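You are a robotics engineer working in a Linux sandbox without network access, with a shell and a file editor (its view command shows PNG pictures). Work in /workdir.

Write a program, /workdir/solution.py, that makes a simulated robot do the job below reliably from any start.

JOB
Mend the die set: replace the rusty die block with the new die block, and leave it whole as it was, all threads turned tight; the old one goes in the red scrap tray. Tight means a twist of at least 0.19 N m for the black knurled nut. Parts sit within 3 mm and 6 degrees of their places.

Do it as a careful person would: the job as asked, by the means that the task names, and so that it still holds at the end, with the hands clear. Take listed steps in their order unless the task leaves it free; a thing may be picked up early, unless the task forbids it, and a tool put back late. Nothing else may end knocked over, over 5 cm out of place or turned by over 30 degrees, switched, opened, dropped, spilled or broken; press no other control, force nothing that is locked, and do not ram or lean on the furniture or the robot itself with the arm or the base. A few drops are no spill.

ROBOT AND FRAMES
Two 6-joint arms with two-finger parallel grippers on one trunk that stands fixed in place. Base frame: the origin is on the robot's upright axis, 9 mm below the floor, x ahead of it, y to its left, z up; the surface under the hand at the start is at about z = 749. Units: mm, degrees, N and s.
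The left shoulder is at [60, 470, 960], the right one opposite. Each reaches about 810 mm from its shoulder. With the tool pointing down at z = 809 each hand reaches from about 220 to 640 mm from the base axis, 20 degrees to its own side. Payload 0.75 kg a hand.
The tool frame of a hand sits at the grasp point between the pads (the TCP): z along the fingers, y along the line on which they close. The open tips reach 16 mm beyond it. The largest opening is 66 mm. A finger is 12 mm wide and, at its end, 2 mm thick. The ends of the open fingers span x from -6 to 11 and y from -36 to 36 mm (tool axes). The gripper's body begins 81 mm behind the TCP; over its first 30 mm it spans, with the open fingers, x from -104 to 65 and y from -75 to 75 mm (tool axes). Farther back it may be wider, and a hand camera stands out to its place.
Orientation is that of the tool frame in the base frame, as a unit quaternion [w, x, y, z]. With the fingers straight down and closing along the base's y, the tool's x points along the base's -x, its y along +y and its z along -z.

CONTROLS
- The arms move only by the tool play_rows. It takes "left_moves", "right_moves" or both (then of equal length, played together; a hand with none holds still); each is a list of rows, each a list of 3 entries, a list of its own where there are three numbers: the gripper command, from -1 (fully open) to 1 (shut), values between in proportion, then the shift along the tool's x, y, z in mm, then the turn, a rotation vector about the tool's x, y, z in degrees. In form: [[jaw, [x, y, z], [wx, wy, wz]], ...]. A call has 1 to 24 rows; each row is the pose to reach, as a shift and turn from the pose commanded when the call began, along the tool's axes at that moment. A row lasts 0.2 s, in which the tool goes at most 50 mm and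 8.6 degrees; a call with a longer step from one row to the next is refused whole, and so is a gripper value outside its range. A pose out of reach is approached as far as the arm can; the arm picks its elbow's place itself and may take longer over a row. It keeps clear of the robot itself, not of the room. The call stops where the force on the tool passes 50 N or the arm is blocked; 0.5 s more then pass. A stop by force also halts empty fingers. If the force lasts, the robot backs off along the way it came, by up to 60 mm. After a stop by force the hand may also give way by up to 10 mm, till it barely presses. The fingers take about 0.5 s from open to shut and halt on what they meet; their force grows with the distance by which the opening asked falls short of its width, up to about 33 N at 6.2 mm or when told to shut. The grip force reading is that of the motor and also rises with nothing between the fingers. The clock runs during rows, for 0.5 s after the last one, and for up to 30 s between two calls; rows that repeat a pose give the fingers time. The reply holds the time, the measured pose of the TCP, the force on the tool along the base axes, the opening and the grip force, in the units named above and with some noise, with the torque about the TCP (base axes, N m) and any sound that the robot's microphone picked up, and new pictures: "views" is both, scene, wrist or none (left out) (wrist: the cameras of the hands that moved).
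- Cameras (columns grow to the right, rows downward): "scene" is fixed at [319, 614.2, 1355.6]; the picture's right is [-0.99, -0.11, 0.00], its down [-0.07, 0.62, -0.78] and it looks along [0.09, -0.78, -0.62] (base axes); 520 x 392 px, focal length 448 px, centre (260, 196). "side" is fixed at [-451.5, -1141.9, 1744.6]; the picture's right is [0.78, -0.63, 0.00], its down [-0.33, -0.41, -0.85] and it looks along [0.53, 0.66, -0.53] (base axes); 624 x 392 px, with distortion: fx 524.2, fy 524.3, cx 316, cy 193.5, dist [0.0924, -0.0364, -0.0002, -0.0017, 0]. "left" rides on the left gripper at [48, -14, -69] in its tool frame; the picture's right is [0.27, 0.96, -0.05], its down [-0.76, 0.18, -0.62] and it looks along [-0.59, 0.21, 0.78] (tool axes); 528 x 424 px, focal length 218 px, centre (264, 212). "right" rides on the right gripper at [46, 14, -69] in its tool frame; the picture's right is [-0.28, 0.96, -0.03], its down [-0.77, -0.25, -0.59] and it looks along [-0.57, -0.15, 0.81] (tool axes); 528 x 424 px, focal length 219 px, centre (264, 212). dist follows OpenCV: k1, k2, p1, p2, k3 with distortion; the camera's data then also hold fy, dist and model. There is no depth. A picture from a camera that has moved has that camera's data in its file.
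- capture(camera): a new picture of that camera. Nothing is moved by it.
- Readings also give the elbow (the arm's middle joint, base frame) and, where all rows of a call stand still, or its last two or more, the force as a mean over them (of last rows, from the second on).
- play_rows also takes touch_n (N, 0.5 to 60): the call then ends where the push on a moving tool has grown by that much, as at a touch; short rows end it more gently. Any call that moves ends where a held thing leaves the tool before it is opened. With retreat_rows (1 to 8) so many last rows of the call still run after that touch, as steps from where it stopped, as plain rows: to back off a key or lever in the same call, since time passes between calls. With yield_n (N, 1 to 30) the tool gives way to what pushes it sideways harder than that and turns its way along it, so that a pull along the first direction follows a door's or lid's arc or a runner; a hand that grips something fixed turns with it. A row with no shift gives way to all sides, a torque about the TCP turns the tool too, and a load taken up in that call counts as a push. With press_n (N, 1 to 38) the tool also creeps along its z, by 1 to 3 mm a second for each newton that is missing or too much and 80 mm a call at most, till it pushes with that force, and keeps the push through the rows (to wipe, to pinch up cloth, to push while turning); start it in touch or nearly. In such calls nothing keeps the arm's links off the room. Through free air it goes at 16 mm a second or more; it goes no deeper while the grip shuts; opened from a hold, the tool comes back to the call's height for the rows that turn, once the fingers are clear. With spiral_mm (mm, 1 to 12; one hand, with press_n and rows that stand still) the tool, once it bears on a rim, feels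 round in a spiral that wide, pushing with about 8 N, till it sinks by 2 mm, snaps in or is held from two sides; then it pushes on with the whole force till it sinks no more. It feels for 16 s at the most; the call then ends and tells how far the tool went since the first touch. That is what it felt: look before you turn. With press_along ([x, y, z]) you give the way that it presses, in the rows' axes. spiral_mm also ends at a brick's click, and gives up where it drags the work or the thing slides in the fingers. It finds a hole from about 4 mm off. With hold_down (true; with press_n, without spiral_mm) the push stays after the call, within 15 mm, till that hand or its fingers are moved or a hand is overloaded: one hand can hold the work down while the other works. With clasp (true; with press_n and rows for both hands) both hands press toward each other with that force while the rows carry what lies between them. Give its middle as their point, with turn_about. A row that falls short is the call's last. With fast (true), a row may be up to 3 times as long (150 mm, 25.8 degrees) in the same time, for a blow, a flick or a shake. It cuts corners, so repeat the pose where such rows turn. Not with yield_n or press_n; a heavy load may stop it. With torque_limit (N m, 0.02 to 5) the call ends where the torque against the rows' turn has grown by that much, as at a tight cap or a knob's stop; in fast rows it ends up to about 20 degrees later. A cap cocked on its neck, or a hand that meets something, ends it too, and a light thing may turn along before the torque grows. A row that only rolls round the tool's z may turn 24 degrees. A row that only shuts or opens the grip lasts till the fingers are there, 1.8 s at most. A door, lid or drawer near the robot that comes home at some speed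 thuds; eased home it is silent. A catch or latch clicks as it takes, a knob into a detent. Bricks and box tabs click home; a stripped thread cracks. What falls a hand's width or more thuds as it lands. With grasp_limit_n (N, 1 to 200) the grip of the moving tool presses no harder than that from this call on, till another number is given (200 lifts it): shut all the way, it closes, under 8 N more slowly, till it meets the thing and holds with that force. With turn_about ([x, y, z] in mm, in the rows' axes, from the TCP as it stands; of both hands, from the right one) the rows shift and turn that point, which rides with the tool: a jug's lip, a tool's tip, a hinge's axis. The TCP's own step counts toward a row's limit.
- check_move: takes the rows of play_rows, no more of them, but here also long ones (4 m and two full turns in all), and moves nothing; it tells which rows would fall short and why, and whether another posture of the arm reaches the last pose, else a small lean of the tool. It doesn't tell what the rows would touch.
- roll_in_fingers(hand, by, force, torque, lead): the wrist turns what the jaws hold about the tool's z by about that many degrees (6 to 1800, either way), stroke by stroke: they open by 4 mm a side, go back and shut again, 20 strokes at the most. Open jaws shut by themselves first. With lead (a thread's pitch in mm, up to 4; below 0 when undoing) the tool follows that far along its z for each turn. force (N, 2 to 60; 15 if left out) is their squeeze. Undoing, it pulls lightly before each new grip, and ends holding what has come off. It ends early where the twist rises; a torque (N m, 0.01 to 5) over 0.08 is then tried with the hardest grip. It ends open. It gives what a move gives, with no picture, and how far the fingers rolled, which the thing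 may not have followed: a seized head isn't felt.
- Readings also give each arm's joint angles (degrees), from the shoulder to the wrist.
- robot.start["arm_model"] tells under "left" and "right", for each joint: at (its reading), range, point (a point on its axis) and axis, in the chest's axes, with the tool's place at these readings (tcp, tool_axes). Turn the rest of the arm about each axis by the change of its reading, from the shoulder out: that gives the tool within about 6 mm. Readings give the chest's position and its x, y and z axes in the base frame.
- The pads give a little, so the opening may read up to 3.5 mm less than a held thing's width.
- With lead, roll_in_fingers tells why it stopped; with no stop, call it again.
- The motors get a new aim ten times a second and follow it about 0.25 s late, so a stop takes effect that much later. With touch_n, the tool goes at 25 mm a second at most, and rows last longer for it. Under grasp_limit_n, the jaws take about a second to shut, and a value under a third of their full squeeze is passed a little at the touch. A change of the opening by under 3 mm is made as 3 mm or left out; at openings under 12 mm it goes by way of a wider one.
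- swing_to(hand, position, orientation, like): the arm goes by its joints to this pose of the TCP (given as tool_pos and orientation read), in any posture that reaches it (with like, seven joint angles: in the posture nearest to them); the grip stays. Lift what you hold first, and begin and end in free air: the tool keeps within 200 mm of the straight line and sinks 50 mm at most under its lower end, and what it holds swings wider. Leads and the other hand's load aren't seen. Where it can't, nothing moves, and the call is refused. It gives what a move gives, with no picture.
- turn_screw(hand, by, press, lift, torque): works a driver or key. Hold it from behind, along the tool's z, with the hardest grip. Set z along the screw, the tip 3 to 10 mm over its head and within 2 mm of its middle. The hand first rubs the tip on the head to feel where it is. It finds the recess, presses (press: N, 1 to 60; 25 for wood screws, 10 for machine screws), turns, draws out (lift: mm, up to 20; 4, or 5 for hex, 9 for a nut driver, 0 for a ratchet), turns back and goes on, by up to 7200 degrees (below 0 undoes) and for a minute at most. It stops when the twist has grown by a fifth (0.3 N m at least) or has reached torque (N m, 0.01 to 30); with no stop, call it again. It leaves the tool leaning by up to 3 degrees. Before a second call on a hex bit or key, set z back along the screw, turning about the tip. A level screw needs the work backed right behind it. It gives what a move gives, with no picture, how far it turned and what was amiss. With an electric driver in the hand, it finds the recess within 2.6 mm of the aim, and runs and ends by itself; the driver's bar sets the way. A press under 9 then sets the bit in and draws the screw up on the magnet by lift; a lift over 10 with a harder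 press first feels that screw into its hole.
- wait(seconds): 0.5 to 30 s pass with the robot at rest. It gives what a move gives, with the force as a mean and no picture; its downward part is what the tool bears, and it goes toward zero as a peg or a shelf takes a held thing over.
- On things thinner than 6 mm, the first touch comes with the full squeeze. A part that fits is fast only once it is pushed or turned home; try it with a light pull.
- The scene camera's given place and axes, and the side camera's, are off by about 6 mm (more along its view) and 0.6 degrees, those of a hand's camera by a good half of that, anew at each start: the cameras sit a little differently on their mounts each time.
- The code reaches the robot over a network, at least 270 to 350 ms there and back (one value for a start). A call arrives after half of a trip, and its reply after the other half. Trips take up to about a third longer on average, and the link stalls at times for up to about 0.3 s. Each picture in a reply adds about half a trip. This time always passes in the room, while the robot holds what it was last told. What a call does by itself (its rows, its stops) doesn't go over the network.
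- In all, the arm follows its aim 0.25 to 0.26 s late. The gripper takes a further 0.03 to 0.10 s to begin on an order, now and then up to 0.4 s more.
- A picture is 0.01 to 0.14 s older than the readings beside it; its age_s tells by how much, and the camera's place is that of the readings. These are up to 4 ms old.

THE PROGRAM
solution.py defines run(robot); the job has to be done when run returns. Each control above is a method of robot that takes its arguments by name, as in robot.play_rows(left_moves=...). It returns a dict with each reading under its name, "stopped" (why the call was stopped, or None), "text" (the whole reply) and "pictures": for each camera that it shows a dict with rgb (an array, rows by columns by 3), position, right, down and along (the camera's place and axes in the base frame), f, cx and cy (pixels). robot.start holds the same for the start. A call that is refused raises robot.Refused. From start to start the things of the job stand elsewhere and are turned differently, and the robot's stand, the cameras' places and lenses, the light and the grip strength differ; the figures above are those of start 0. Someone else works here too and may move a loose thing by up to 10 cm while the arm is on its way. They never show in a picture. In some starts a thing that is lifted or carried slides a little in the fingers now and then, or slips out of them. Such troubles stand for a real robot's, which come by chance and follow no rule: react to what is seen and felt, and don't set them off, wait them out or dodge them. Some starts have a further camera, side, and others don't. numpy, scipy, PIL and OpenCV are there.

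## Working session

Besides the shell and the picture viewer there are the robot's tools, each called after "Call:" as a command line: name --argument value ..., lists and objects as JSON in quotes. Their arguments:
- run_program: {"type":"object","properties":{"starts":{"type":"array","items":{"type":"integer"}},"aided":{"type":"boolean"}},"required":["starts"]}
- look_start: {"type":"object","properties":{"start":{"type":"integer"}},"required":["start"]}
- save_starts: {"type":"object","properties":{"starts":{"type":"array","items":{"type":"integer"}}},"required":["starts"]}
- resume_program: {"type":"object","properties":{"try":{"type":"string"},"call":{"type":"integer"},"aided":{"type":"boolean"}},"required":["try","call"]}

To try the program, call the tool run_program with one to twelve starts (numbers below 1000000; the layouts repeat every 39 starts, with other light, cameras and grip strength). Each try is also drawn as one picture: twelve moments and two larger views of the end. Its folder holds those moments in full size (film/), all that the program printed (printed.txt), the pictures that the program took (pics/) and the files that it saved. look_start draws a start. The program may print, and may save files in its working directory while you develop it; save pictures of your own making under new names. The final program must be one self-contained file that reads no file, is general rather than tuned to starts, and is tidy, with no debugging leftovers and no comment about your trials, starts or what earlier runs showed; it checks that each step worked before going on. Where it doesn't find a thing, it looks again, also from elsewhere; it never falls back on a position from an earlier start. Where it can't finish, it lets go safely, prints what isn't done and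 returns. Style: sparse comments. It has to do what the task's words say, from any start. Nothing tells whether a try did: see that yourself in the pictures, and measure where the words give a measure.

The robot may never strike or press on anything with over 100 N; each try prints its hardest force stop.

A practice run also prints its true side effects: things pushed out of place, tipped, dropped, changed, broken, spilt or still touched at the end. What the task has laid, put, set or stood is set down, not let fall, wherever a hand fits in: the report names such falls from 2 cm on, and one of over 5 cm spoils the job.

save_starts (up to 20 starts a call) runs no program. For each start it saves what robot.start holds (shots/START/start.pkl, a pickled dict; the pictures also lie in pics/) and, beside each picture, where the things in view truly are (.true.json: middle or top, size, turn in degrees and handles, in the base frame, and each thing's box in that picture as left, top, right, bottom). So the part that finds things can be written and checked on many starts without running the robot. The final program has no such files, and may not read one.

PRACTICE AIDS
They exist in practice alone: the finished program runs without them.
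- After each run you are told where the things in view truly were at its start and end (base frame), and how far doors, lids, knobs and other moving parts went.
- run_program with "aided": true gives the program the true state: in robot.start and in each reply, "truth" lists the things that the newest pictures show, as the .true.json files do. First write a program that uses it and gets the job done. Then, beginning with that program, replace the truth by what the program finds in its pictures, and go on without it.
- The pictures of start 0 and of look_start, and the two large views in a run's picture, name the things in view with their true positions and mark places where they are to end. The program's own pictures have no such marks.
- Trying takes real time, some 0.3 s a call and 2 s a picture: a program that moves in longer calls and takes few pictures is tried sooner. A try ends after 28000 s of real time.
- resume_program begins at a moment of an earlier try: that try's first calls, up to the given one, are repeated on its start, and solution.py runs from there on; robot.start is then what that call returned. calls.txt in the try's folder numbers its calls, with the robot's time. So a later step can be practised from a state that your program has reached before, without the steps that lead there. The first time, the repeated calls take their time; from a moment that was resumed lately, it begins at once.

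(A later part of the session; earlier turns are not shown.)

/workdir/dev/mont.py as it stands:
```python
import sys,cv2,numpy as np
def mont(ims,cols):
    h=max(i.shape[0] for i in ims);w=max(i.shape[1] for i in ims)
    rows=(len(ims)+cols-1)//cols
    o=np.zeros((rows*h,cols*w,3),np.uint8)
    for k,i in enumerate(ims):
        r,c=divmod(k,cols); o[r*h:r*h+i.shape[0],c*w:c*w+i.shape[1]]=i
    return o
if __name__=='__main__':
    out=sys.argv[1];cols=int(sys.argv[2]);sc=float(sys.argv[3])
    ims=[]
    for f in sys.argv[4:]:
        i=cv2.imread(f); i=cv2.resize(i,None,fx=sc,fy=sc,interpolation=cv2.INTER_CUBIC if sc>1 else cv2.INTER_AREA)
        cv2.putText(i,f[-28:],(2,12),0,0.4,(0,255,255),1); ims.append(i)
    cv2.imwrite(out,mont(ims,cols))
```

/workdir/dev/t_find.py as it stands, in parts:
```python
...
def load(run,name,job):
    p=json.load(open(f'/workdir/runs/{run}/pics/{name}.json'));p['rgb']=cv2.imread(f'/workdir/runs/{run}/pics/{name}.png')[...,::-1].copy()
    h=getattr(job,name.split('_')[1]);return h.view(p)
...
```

```bash
cd /workdir; python dev/summ.py 031 900; grep -H "^slot" runs/031*/log.txt | cut -c6-60; sed -n '/fit_retainer done/,$p' runs/031_start113/log.txt | grep -v "^    " | cut -c1-170; grep parking runs/031_start113/log.txt; grep -B3 "^slot" runs/031_start115/log.txt
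```

```text
start113 [31, 129, 38, 43, 83, 32] lines 6 on 0 snug []
      360:LOST nut; 360:FOUND nut [-1, 76, 0, 0, 0, -31]; 360:SHORT; 360:SHORT; 360:SHORT
start114 [35, 156, 37, 45, 78, 30, 277, 51, 21] lines 8 on 2 snug ['1720', '1740']
      378:SITS retainer None 22 110 True ; 524:LOST nut; 524:FOUND nut [17, -72, -1, 0, 0, -45]
start115 [30, 116, 41, 51, 84, 30, 236, 41, 36] lines 8 on 2 snug ['620', '860', '880', '1340', '1380']
      346:LOST die; 470:RETAKE; 588:FOUND die set [18, -13, 0, 0, 0, 1]
start118 [34, 135, 33, 44, 85, 26, 256, 38, 19] lines 8 on 2 snug ['1640', '1660']
      613:FOUND die set [-13, 1, 0, 0, 0, -2]
start121 [34, 157, 31, 48, 75, 25, 262, 38, 16] lines 8 on 2 snug ['1840', '1800']
      632:FOUND die set [1, -10, 0, 0, 0, 2]
start123 [31, 181, 42, 45, 81, 31, 303, 39, 15] lines 9 on 3 snug ['1840', '1840']
      568:SITS nut None 37 67 True ; 714:SITS nut None 47 67 True 
start133 [44, 155, 39, 45, 77, 27, 311, 43, 20] lines 8 on 2 snug ['1920', '1940', '1920', '1940']
start136 [31, 122, 39, 48, 94, 26, 203, 39, 19] lines 8 on 2 snug ['1420', '1420']
      196:LOST new; 196:FOUND new die block [-10, 68, -12, 3, 6, 13]
start137 [17, 134, 33, 46, 102, 24, 184, 33, 3] lines 8 on 2 snug ['1220', '1220']
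      287:TEXT 295 stopped in row 4 (right hand): the held thing left; 287:STOP; 287:DROPPED; 299:SITS punch pin None 0 40 False ; 303:SITS punch pin 0 0 40 False ; 307:SITS punch pin 60 0 40 False ; 449:SITS nut None 50 67 True ; 540:SITS nut None 50 67 True 
start142 [31, 153, 38, 39, 77, 25, 286, 37, 18] lines 8 on 2 snug ['1960', '1940']
      649:FOUND die set [5, 11, 0, 0, 0, 3]
start143 [31, 108, 40, 35, 82, 26, 214, 36, 17] lines 8 on 2 snug ['1360', '1360']
start145 [33, 135, 37, 46, 85, 29, 183, 35, 19] lines 8 on 2 snug ['1200', '1220']
      548:FOUND die set [10, -5, 0, 0, 0, 1]
031_start113/log.txt:slot [0.42 0.7 ] [ 529.76 -336.1  
031_start114/log.txt:slot [0. 0.] [ 469.62 -276.3    82
031_start115/log.txt:slot [0. 0.] [ 458.68 -376.76 -175
031_start118/log.txt:slot [0.61 1.02] [ 393.57 -410.36 
031_start121/log.txt:slot [0.   0.01] [ 375.45 -393.01 
031_start123/log.txt:slot [0. 0.] [ 456.33 -294.03  178
031_start133/log.txt:slot [0. 0.] [ 390.89 -308.59   48
031_start136/log.txt:slot [0. 0.] [ 320.12 -337.07 -173
031_start137/log.txt:slot [0.1  0.31] [ 508.08 -231.42 
031_start142/log.txt:slot [0. 0.] [ 375.   -429.25  142
031_start143/log.txt:slot [0. 0.] [ 404.96 -317.55 -165
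031_start145/log.txt:slot [1.05 2.27] [ 400.88 -331.8  
== fit_retainer done: call 356 t 599 k 0.971
   f360 nut:4/67 
   f360 nut:5/67 
LOST nut
cand nut [ 535. -106.] 0 ['67/67 x67/67'] 32
cand nut [ 536. -105.] 0 ['67/67 x67/67'] 26
FOUND nut [ -1.23  76.22   0.15   0.    -0.01 -31.04] []
SHORT 369 [ -5.76  -5.41 -35.51  -1.73   2.46  -0.06]
SHORT 370 [ -6.68  -5.53 -37.1   -2.03   2.97  -0.07]
SHORT 371 [ -6.88  -5.53 -38.22  -2.21   2.78   0.06]
Traceback (most recent call last):
  File "/workdir/dev/dbg.py", line 57, in dev_run
  File "/workdir/dev/p6_job.py", line 708, in screw_nuts_on
  File "/workdir/dev/p6_job.py", line 175, in persist
  File "/workdir/dev/p6_job.py", line 708, in <lambda>
  File "/workdir/dev/p6_job.py", line 701, in screw_on
  File "/workdir/dev/p6_job.py", line 648, in start_nut
  File "/workdir/dev/p6_job.py", line 261, in take
  File "/workdir/dev/p6_job.py", line 231, in approach
  File "/workdir/dev/p6_job.py", line 79, in travel
  File "/workdir/dev/p6_job.py", line 63, in go
dbg.Failure: the right arm is held up

parking [array([346.58, -42.54,  87.05]), array([ 494.12, -119.22,   75.36]), array([ 538.51, -181.84,   25.75]), array([ 374.89, -532.52, -102.53])] -210.0888032818014
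== take_apart done: call 187 t 336 k 1.072
   f191 new:230/231(x116/116) 
   f195 new:227/229(x114/114) 
slot [0. 0.] [ 458.68 -376.76 -175.71]
```

```bash
cd /workdir && grep -E "^(36[0-9]|37[0-2]) |!!" runs/031_start113/trace.txt | sed 's/ sag \[[^]]*\]//' | cut -c1-250; python dev/mont.py /tmp/m.png 2 0.75 runs/031_start115/f191.jpg runs/031_start115/f195.jpg runs/031_start113/f360.jpg runs/031_start113/film/10*.png; python - <<'E'
import pickle,cv2,numpy as np
ims=[pickle.load(open(f'/workdir/runs/031_start115/v{n}.pkl','rb'))[0][:230,:,::-1] for n in (191,195)]
cv2.imwrite('/tmp/m2.png',cv2.resize(np.vstack(ims),None,fx=2.5,fy=2.5,interpolation=cv2.INTER_CUBIC))
E
head -20 runs/031_start115/log.txt | cut -c1-150
```

```text
361 r n4 j-0.3 p [ 541.3 -181.   851.4] q [31.3 49.  52.6 -1.  77.8 -1.2] q-c [-0.04  1.78  0.55  0.22 -0.26 -0.05] g 43.6 0.0 F [-1.7, -0.9, -7.3] M [0.19, -0.21, -0.03] follow<move<go<travel
362 r n5 j-0.3 p [ 542.  -190.2  893.5] q [30.5 43.3 55.3 -1.1 78.1 29.4] q-c [-0.04  1.41 -0.04  0.28 -0.18 -0.21] g 43.6 0.0 F [16.6, 9.9, -1.3] M [0.17, -0.12, 0.0] follow<move<go<travel
364 r n13 j-0.3 p [530.9 -95.3 855.1] q [ 39.   51.6  47.6  -1.6  71.2 -52.2] q-c [-0.33 -0.75  0.34  0.15  0.32  0.05] g 43.6 0.1 F [-18.6, -14.6, -1.2] M [-0.05, -0.07, -0.02] follow<move<go<travel
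365 r n2 j-0.3 p [529.3 -94.5 824. ] q [ 39.2  53.5  50.   -1.8  67.1 -52.1] q-c [-0.14 -0.63 -0.37 -0.05  0.25 -0.21] g 43.6 0.1 F [4.0, 3.1, 4.4] M [-0.18, 0.3, -0.04] follow<move<go<travel
367 r n3 j-0.3 p [529.3 -95.1 851.9] q [ 39.2  51.7  47.9  -1.9  71.1 -52.1] q-c [-0.02  1.67  0.6  -0.09 -0.23  0.01] g 43.6 0.0 F [4.0, 2.5, -5.0] M [-0.01, -0.08, -0.03] follow<move<go<travel
368 r n9 j-0.3 p [ 534.1 -112.4  861.6] q [37.4 66.9 15.7 -1.2 98.2 -1.3] q-c [ 0.08 -0.31  0.19  0.12 -0.12 -0.15] g 43.6 0.0 F [-2.3, -0.5, 1.6] M [0.03, -0.09, 0.03] follow<move<go<travel
369 r n3 j-0.3 p [ 547.8 -100.6  839.2] q [37.6 68.  17.8 -1.5 90.6 -1.2] q-c [-0.05  3.13 -3.14 -0.05  2.05  0.05] g 43.6 0.1 F [14.3, 10.2, -4.1] M [-0.12, 0.25, 0.0] follow<move<go<travel
370 r n5 j-0.3 p [ 548.7 -100.5  840.8] q [37.6 66.5 20.7 -1.6 88.8 -1.2] q-c [ 0.26  1.59 -0.3  -0.27  0.2   0.17] g 43.6 0.0 F [13.5, 11.3, -2.5] M [-0.12, 0.21, -0.01] follow<move<go<travel
371 r n5 j-0.3 p [ 548.9 -100.5  841.9] q [37.5 66.9 19.6 -1.3 89.5 -1.2] q-c [ 0.16  0.89 -0.51 -0.01  0.38  0.04] g 43.6 0.1 F [-9.1, -6.2, -3.2] M [0.11, -0.29, -0.01] follow<move<go<travel
372 r n1 j-0.3 p [ 549.1 -100.4  848.2] q [37.5 66.1 20.  -1.3 89.5 -1.2] q-c [-0.    1.21  0.41  0.    0.13 -0.01] g 43.6 0.0 F [-3.7, -2.2, -5.5] M [0.16, -0.2, 0.01] follow<relax<let_go<give_up
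cand die set [532. -72.] -64 ['133/160 x43/46', '106/120 x20/20'] 85
cand die set [509. -61.] -65 ['133/181 x27/27', '119/123 x20/20'] 55
cand die set [509. -61.] 115 ['106/127 x15/15', '118/123 x20/20'] 60
cand die set [519. -64.] 118 ['113/127 x15/15', '118/123 x20/20'] 67
FOUND die set [  492.91   -59.04 -9994.3     -0.01    -0.     115.96] []
   f007 die:75/100(x5/9) retainer:77/80(x10/10) nut:13/20 nut:52/67 
   f009 die:81/112(x6/16) retainer:76/76(x10/10) nut:50/67 
cand new die block [ 464. -378.] -176 ['141/186 x47/92'] 36
cand new die block [ 463. -377.] -176 ['216/238 x98/120'] 61
cand new die block [ 465. -380.] -176 ['220/238 x102/120'] 65
FOUND new die block [  463.66  -378.74 -9985.37     0.21     5.12  -176.06] []
slide [-69.55 -85.38   0.    -0.     0.   -17.26] {0: np.float64(110.12602023800142), -92: np.float64(134.17571400585643), 92: np.float64(88.187726160
   f018 die:142/174(x8/19) retainer:88/94(x20/20) nut:40/67 nut:27/67 
take retainer [-0.03  0.18 -0.59  0.46 -0.36  0.16] 22.8
slid [-0.4   0.   -0.37 -0.    0.   -1.01] [ 0.03 -0.12  0.93  0.47 -0.09 -0.45] [-14.4  -1.4  -3.6] 23.0
   f028 die:138/171(x8/20) retainer:100/104(x20/20) nut:36/67 nut:59/67 
slide [-1.89 -1.4  -0.01  0.1   0.06  1.55] {0: np.float64(2.35054719952476), -92: np.float64(1.181487733216323), 92: np.float64(4.693257495224201)}
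   f030 die:121/152(x13/23) retainer:100/102(x10/12) nut:50/67 nut:51/67 
parking [array([324.09, -81.55, -83.6 ]), array([ 509.12, -122.04,   94.47]), array([ 351.2 , -260.03,   38.22]), array([ 577.55, -221.33,  -63.71])] 
== survey done: call 30 t 68 k 1.070
```

View /tmp/m2.png

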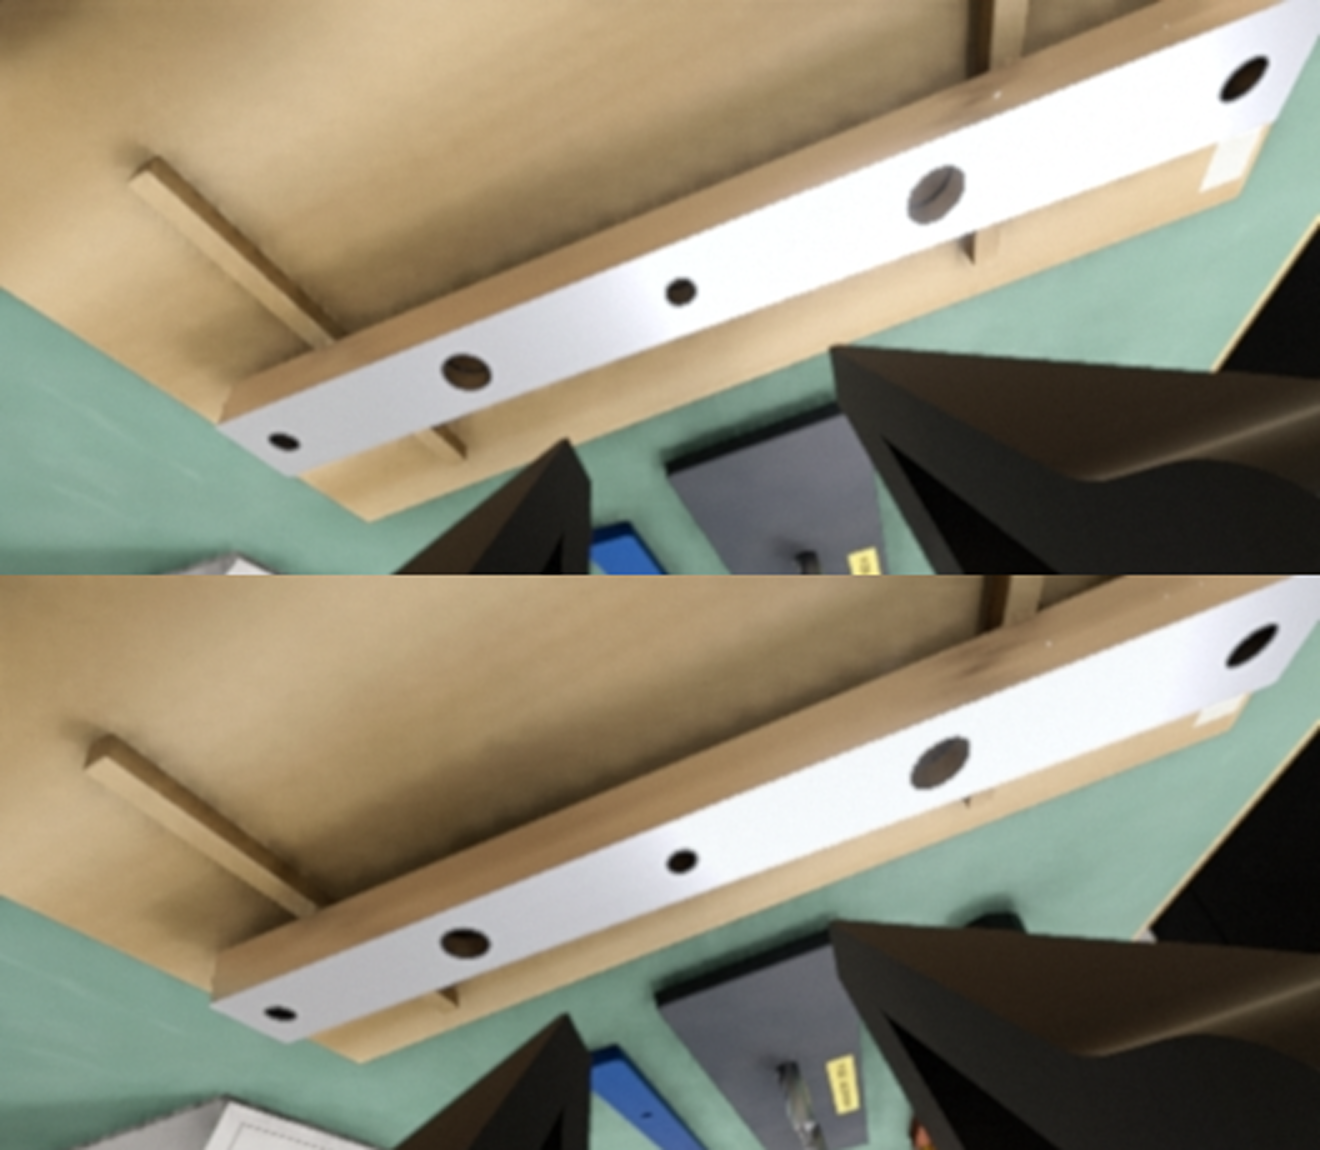

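```bash
cd /workdir && ls runs/031_start115/pics | head -20 | tr '\n' ' '; python dev/mont.py /tmp/m.png 2 1.5 $(ls runs/031_start115/pics/*_right.png | sed -n 2,5p)
```

```text
000_left.json 000_left.png 000_right.json 000_right.png 000_scene.json 000_scene.png 000_side.json 000_side.png 003_right.json 003_right.png 006_right.json 006_right.png 009_right.json 009_right.png 012_right.json 012_right.png 014_right.json 014_right.png 017_right.json 017_right.png 
```

View /tmp/m.png

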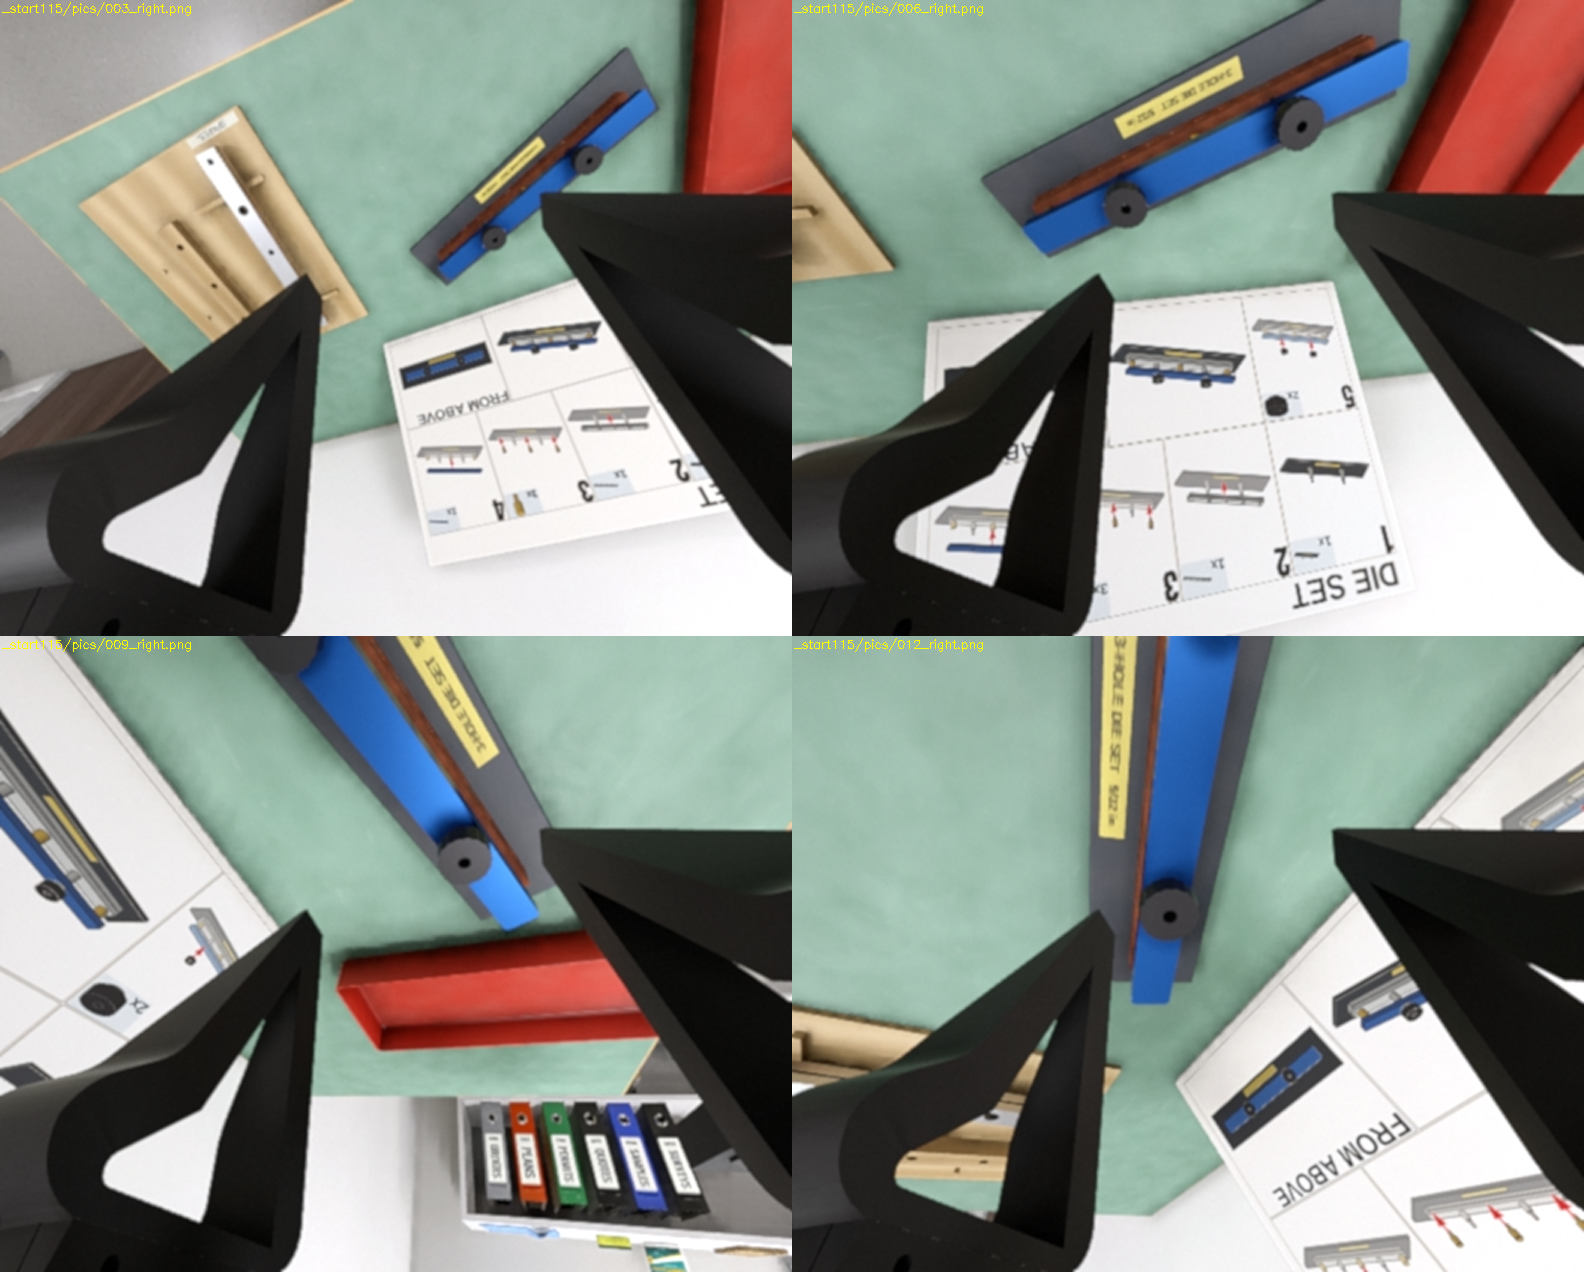

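```bash
cd /workdir && grep -A22 "TEXT 295" runs/031_start137/log.txt | cut -c1-150; grep -E "^(29[2-7]) " runs/031_start137/trace.txt | sed 's/ q \[.*\] g / g /' | cut -c1-200; echo; sed -n '/fit_retainer done/,/screw_nuts_on done/p' runs/031_start115/log.txt | cut -c1-130 | head -60; grep -B2 -A3 "SITS retainer None 22" runs/031_start114/log.txt | cut -c1-150
```

```text
  TEXT 295 stopped in row 4 (right hand): the held thing left the tool; the commanded pose is now the measured one
STOP 295 stopped in row 4 (right hand): the held thing left the tool; the commanded pose is now the [0.4 3.1 0.8] [-0.2   0.15  0.04]
the punch pin slipped out of the fingers
DROPPED 295 [ 378.93 -148.05  800.34]
   f299 die:122/123(x20/20) new:83/88(x21/21) punch:40/40 
SITS punch pin None 0 40 False [0. 0. 0. 0. 0. 0.]
   f303 die:185/185(x29/29) new:122/122(x22/22) punch:39/40 
SITS punch pin 0 0 40 False [0. 0. 0. 0. 0. 0.]
   f307 die:123/127(x24/26) new:91/94(x19/20) punch:27/29 
SITS punch pin 60 0 40 False [-0.02 -0.03 -0.    0.   -0.   -0.  ]
   f308 rusty:214/222(x110/116) 
SITS punch pin None 33 36 True [-0.1  -0.18 -0.11  0.06  0.    0.  ]
   f312 rusty:43/43(x17/17) punch:40/40 
take punch pin [-0.61 -0.49 -0.89  0.13  0.13 -0.08] 11.0
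   f319 punch:12/14 [ 0.92  0.05  1.03  0.05 -0.17  0.  ]
   f319 die:60/60(x18/18) new:33/34(x23/23) 
   f321 punch:13/14 [ 0.86  0.05  0.98  0.06 -0.16  0.  ]
   f321 die:56/56(x17/17) new:26/26(x18/18) 
  line [-1.43 -1.41 -3.64 -0.68  0.37 -0.07] [ 0.13  0.18 -0.02]
  enter 3.8 [-0.4 -0.4  4.2]
  seat [ 0.12 -0.38 -2.01 -0.16  0.12  0.07] [1.4 2.5 4.2]
   f332 die:78/81(x15/17) new:33/33(x10/10) 
SITS punch pin None 40 40 True [ 0.03  0.11  0.01 -0.03 -0.    0.  ]
292 r n2 j0.1 p [ 374.3 -146.8  777.5] g 30.2 0.1 F [4.6, 4.5, -1.6] M [-0.32, 0.2, 0.08] follow<aim<settle<take
293 r n2 j0.1 p [ 374.1 -146.9  777.5] g 30.2 0.0 F [3.6, 2.7, -2.4] M [0.21, -0.29, 0.02] follow<aim<settle<take
294 r n3 j1.0 p [ 374.  -146.9  777.5] g 11.0 32.6 F [3.3, 3.1, 0.3] M [0.23, -0.32, 0.01] grip<take<move_pin<<lambda>
295 r n4 j1.0 p [ 373.9 -146.4  801.1] g 0.0 25.6 F [0.4, 3.1, 0.8] M [-0.2, 0.15, 0.04] follow<move<lift<move_pin
296 r n1 j1.0 p [ 373.9 -146.4  801.1] g 0.0 25.4 F [1.4, 1.8, 0.5] M [-0.25, 0.13, -0.01] follow<relax<let_go<persist
297 r n3 j-1.0 p [ 373.9 -146.4  801.1] g 65.8 0.0 F [1.0, 1.8, 1.5] M [-0.18, 0.13, 0.04] grip<let_go<persist<move_pins

== fit_retainer done: call 352 t 601 k 1.073
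   f355 nut:67/67 
take nut [ 0.45  0.11 -0.43 -0.13 -0.11  0.09] 26.8
   f367 nut:45/46 [-0.71 -0.11 -0.34 -0.11 -0.33 -0.  ]
   f367 die:84/84(x10/10) new:51/52(x2/2) retainer:63/63(x10/10) 
  line [-0.73 -0.85 -3.28 -0.1   0.48 -0.05] [-0.06  0.04  0.08]
  on [-0.21  0.05 -2.   -0.27  0.08  0.03] [-11.2  -9.5   6.1]
  rolled -2.8752876944942045 [0.09 0.   0.12] []
  rise 0.3 -10.0 26.8
   f379 die:65/112(x6/18) new:55/63(x4/4) punch:2/2 retainer:101/114(x22/29) nut:50/67 
   f387 die:67/115(x7/19) new:63/63(x4/4) punch:0/1 punch:3/3 retainer:101/116(x23/30) nut:51/67 
   f397 die:69/114(x7/19) new:64/64(x5/5) punch:2/3 punch:3/3 retainer:104/119(x22/31) nut:54/67 
  snug 620.0
  tight 0.11 26.4 [] []
  tight 0.09 26.4 [] []
  tight -0.07 26.4 [] []
  snug 860.0
  tight 0.16 26.4 [] []
  tight 0.05 26.4 [] []
  snug 880.0
  tight 0.11 26.4 [] []
  tight 0.07 26.4 [] []
   f428 die:66/110(x5/17) new:62/62(x4/4) punch:2/3 punch:3/3 retainer:96/109(x22/29) nut:51/67 
   f452 die:64/107(x5/17) new:61/61(x4/4) punch:3/3 punch:1/1 punch:3/3 retainer:97/109(x22/29) nut:50/67 
  snug 1340.0
  tight 0.42 26.4 [] []
  tight 0.5 26.4 [] []
   f467 die:95/95(x10/10) new:57/57(x2/2) retainer:94/96(x30/31) 
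SITS nut None 63 67 True [ 0.09 -0.16  0.41  0.04  0.02  0.  ]
   f470 nut:65/67 
RETAKE [-1.49 -1.01 -3.91 -0.24  0.02 -0.32]
   f489 nut:66/67 
take nut [-0.22  0.06 -0.43  0.14  0.   -0.15] 26.8
   f500 nut:45/46 [-0.11 -0.1   0.28 -0.04 -0.32 -0.  ]
   f500 die:74/74(x7/7) new:44/45(x0/1) retainer:57/58(x0/0) nut:16/20 
  line [-0.93 -0.18 -3.24 -0.38  0.47  0.11] [ 0.17  0.01 -0.18]
  on [ 0.09 -0.61 -0.95 -0.03 -0.07 -0.12] [-8.  -8.6  4.1]
  rolled -2.2455509237731803 [ 0.03 -0.13  0.07] []
  rise 0.3 -13.4 26.4
   f513 die:53/107(x8/20) new:44/45(x1/2) punch:2/3 retainer:52/58(x10/10) nut:44/67 
   f519 die:54/108(x8/20) new:42/46(x0/3) punch:1/1 punch:3/3 retainer:52/58(x10/10) nut:44/67 
   f526 die:56/110(x8/20) new:41/48(x2/4) punch:1/1 punch:4/5 retainer:51/57(x10/10) nut:43/67 
   f549 die:56/110(x8/20) new:30/47(x2/4) punch:2/3 punch:4/5 retainer:50/56(x10/10) nut:44/67 
   f573 die:56/110(x8/20) new:41/47(x2/4) punch:3/3 punch:4/5 retainer:48/55(x10/10) nut:44/67 
  snug 1380.0
  tight 0.48 26.6 [] []
  tight 0.55 26.6 [] []
   f588 die:87/108(x8/8) new:52/52(x1/1) retainer:68/69(x0/0) nut:42/56 
SITS nut None 54 67 True [-0.07 -0.11  0.18  0.07 -0.   -0.  ]
== screw_nuts_on done: call 588 t 956 k 1.072
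  seat [ 0.23  0.15  0.67  0.23 -0.03  0.27] [-2.8 -3.7  4.6]
   f378 die:127/127(x15/15) 
SITS retainer None 22 110 True [-0.07  0.04  0.09  0.02  0.02  0.22]
   f381 die:163/163(x23/23) new:47/58(x0/0) 
SITS retainer 0 147 147 True [-0.3   0.5   0.05 -0.13  0.05  0.24]
== fit_retainer done: call 381 t 647 k 0.936
```

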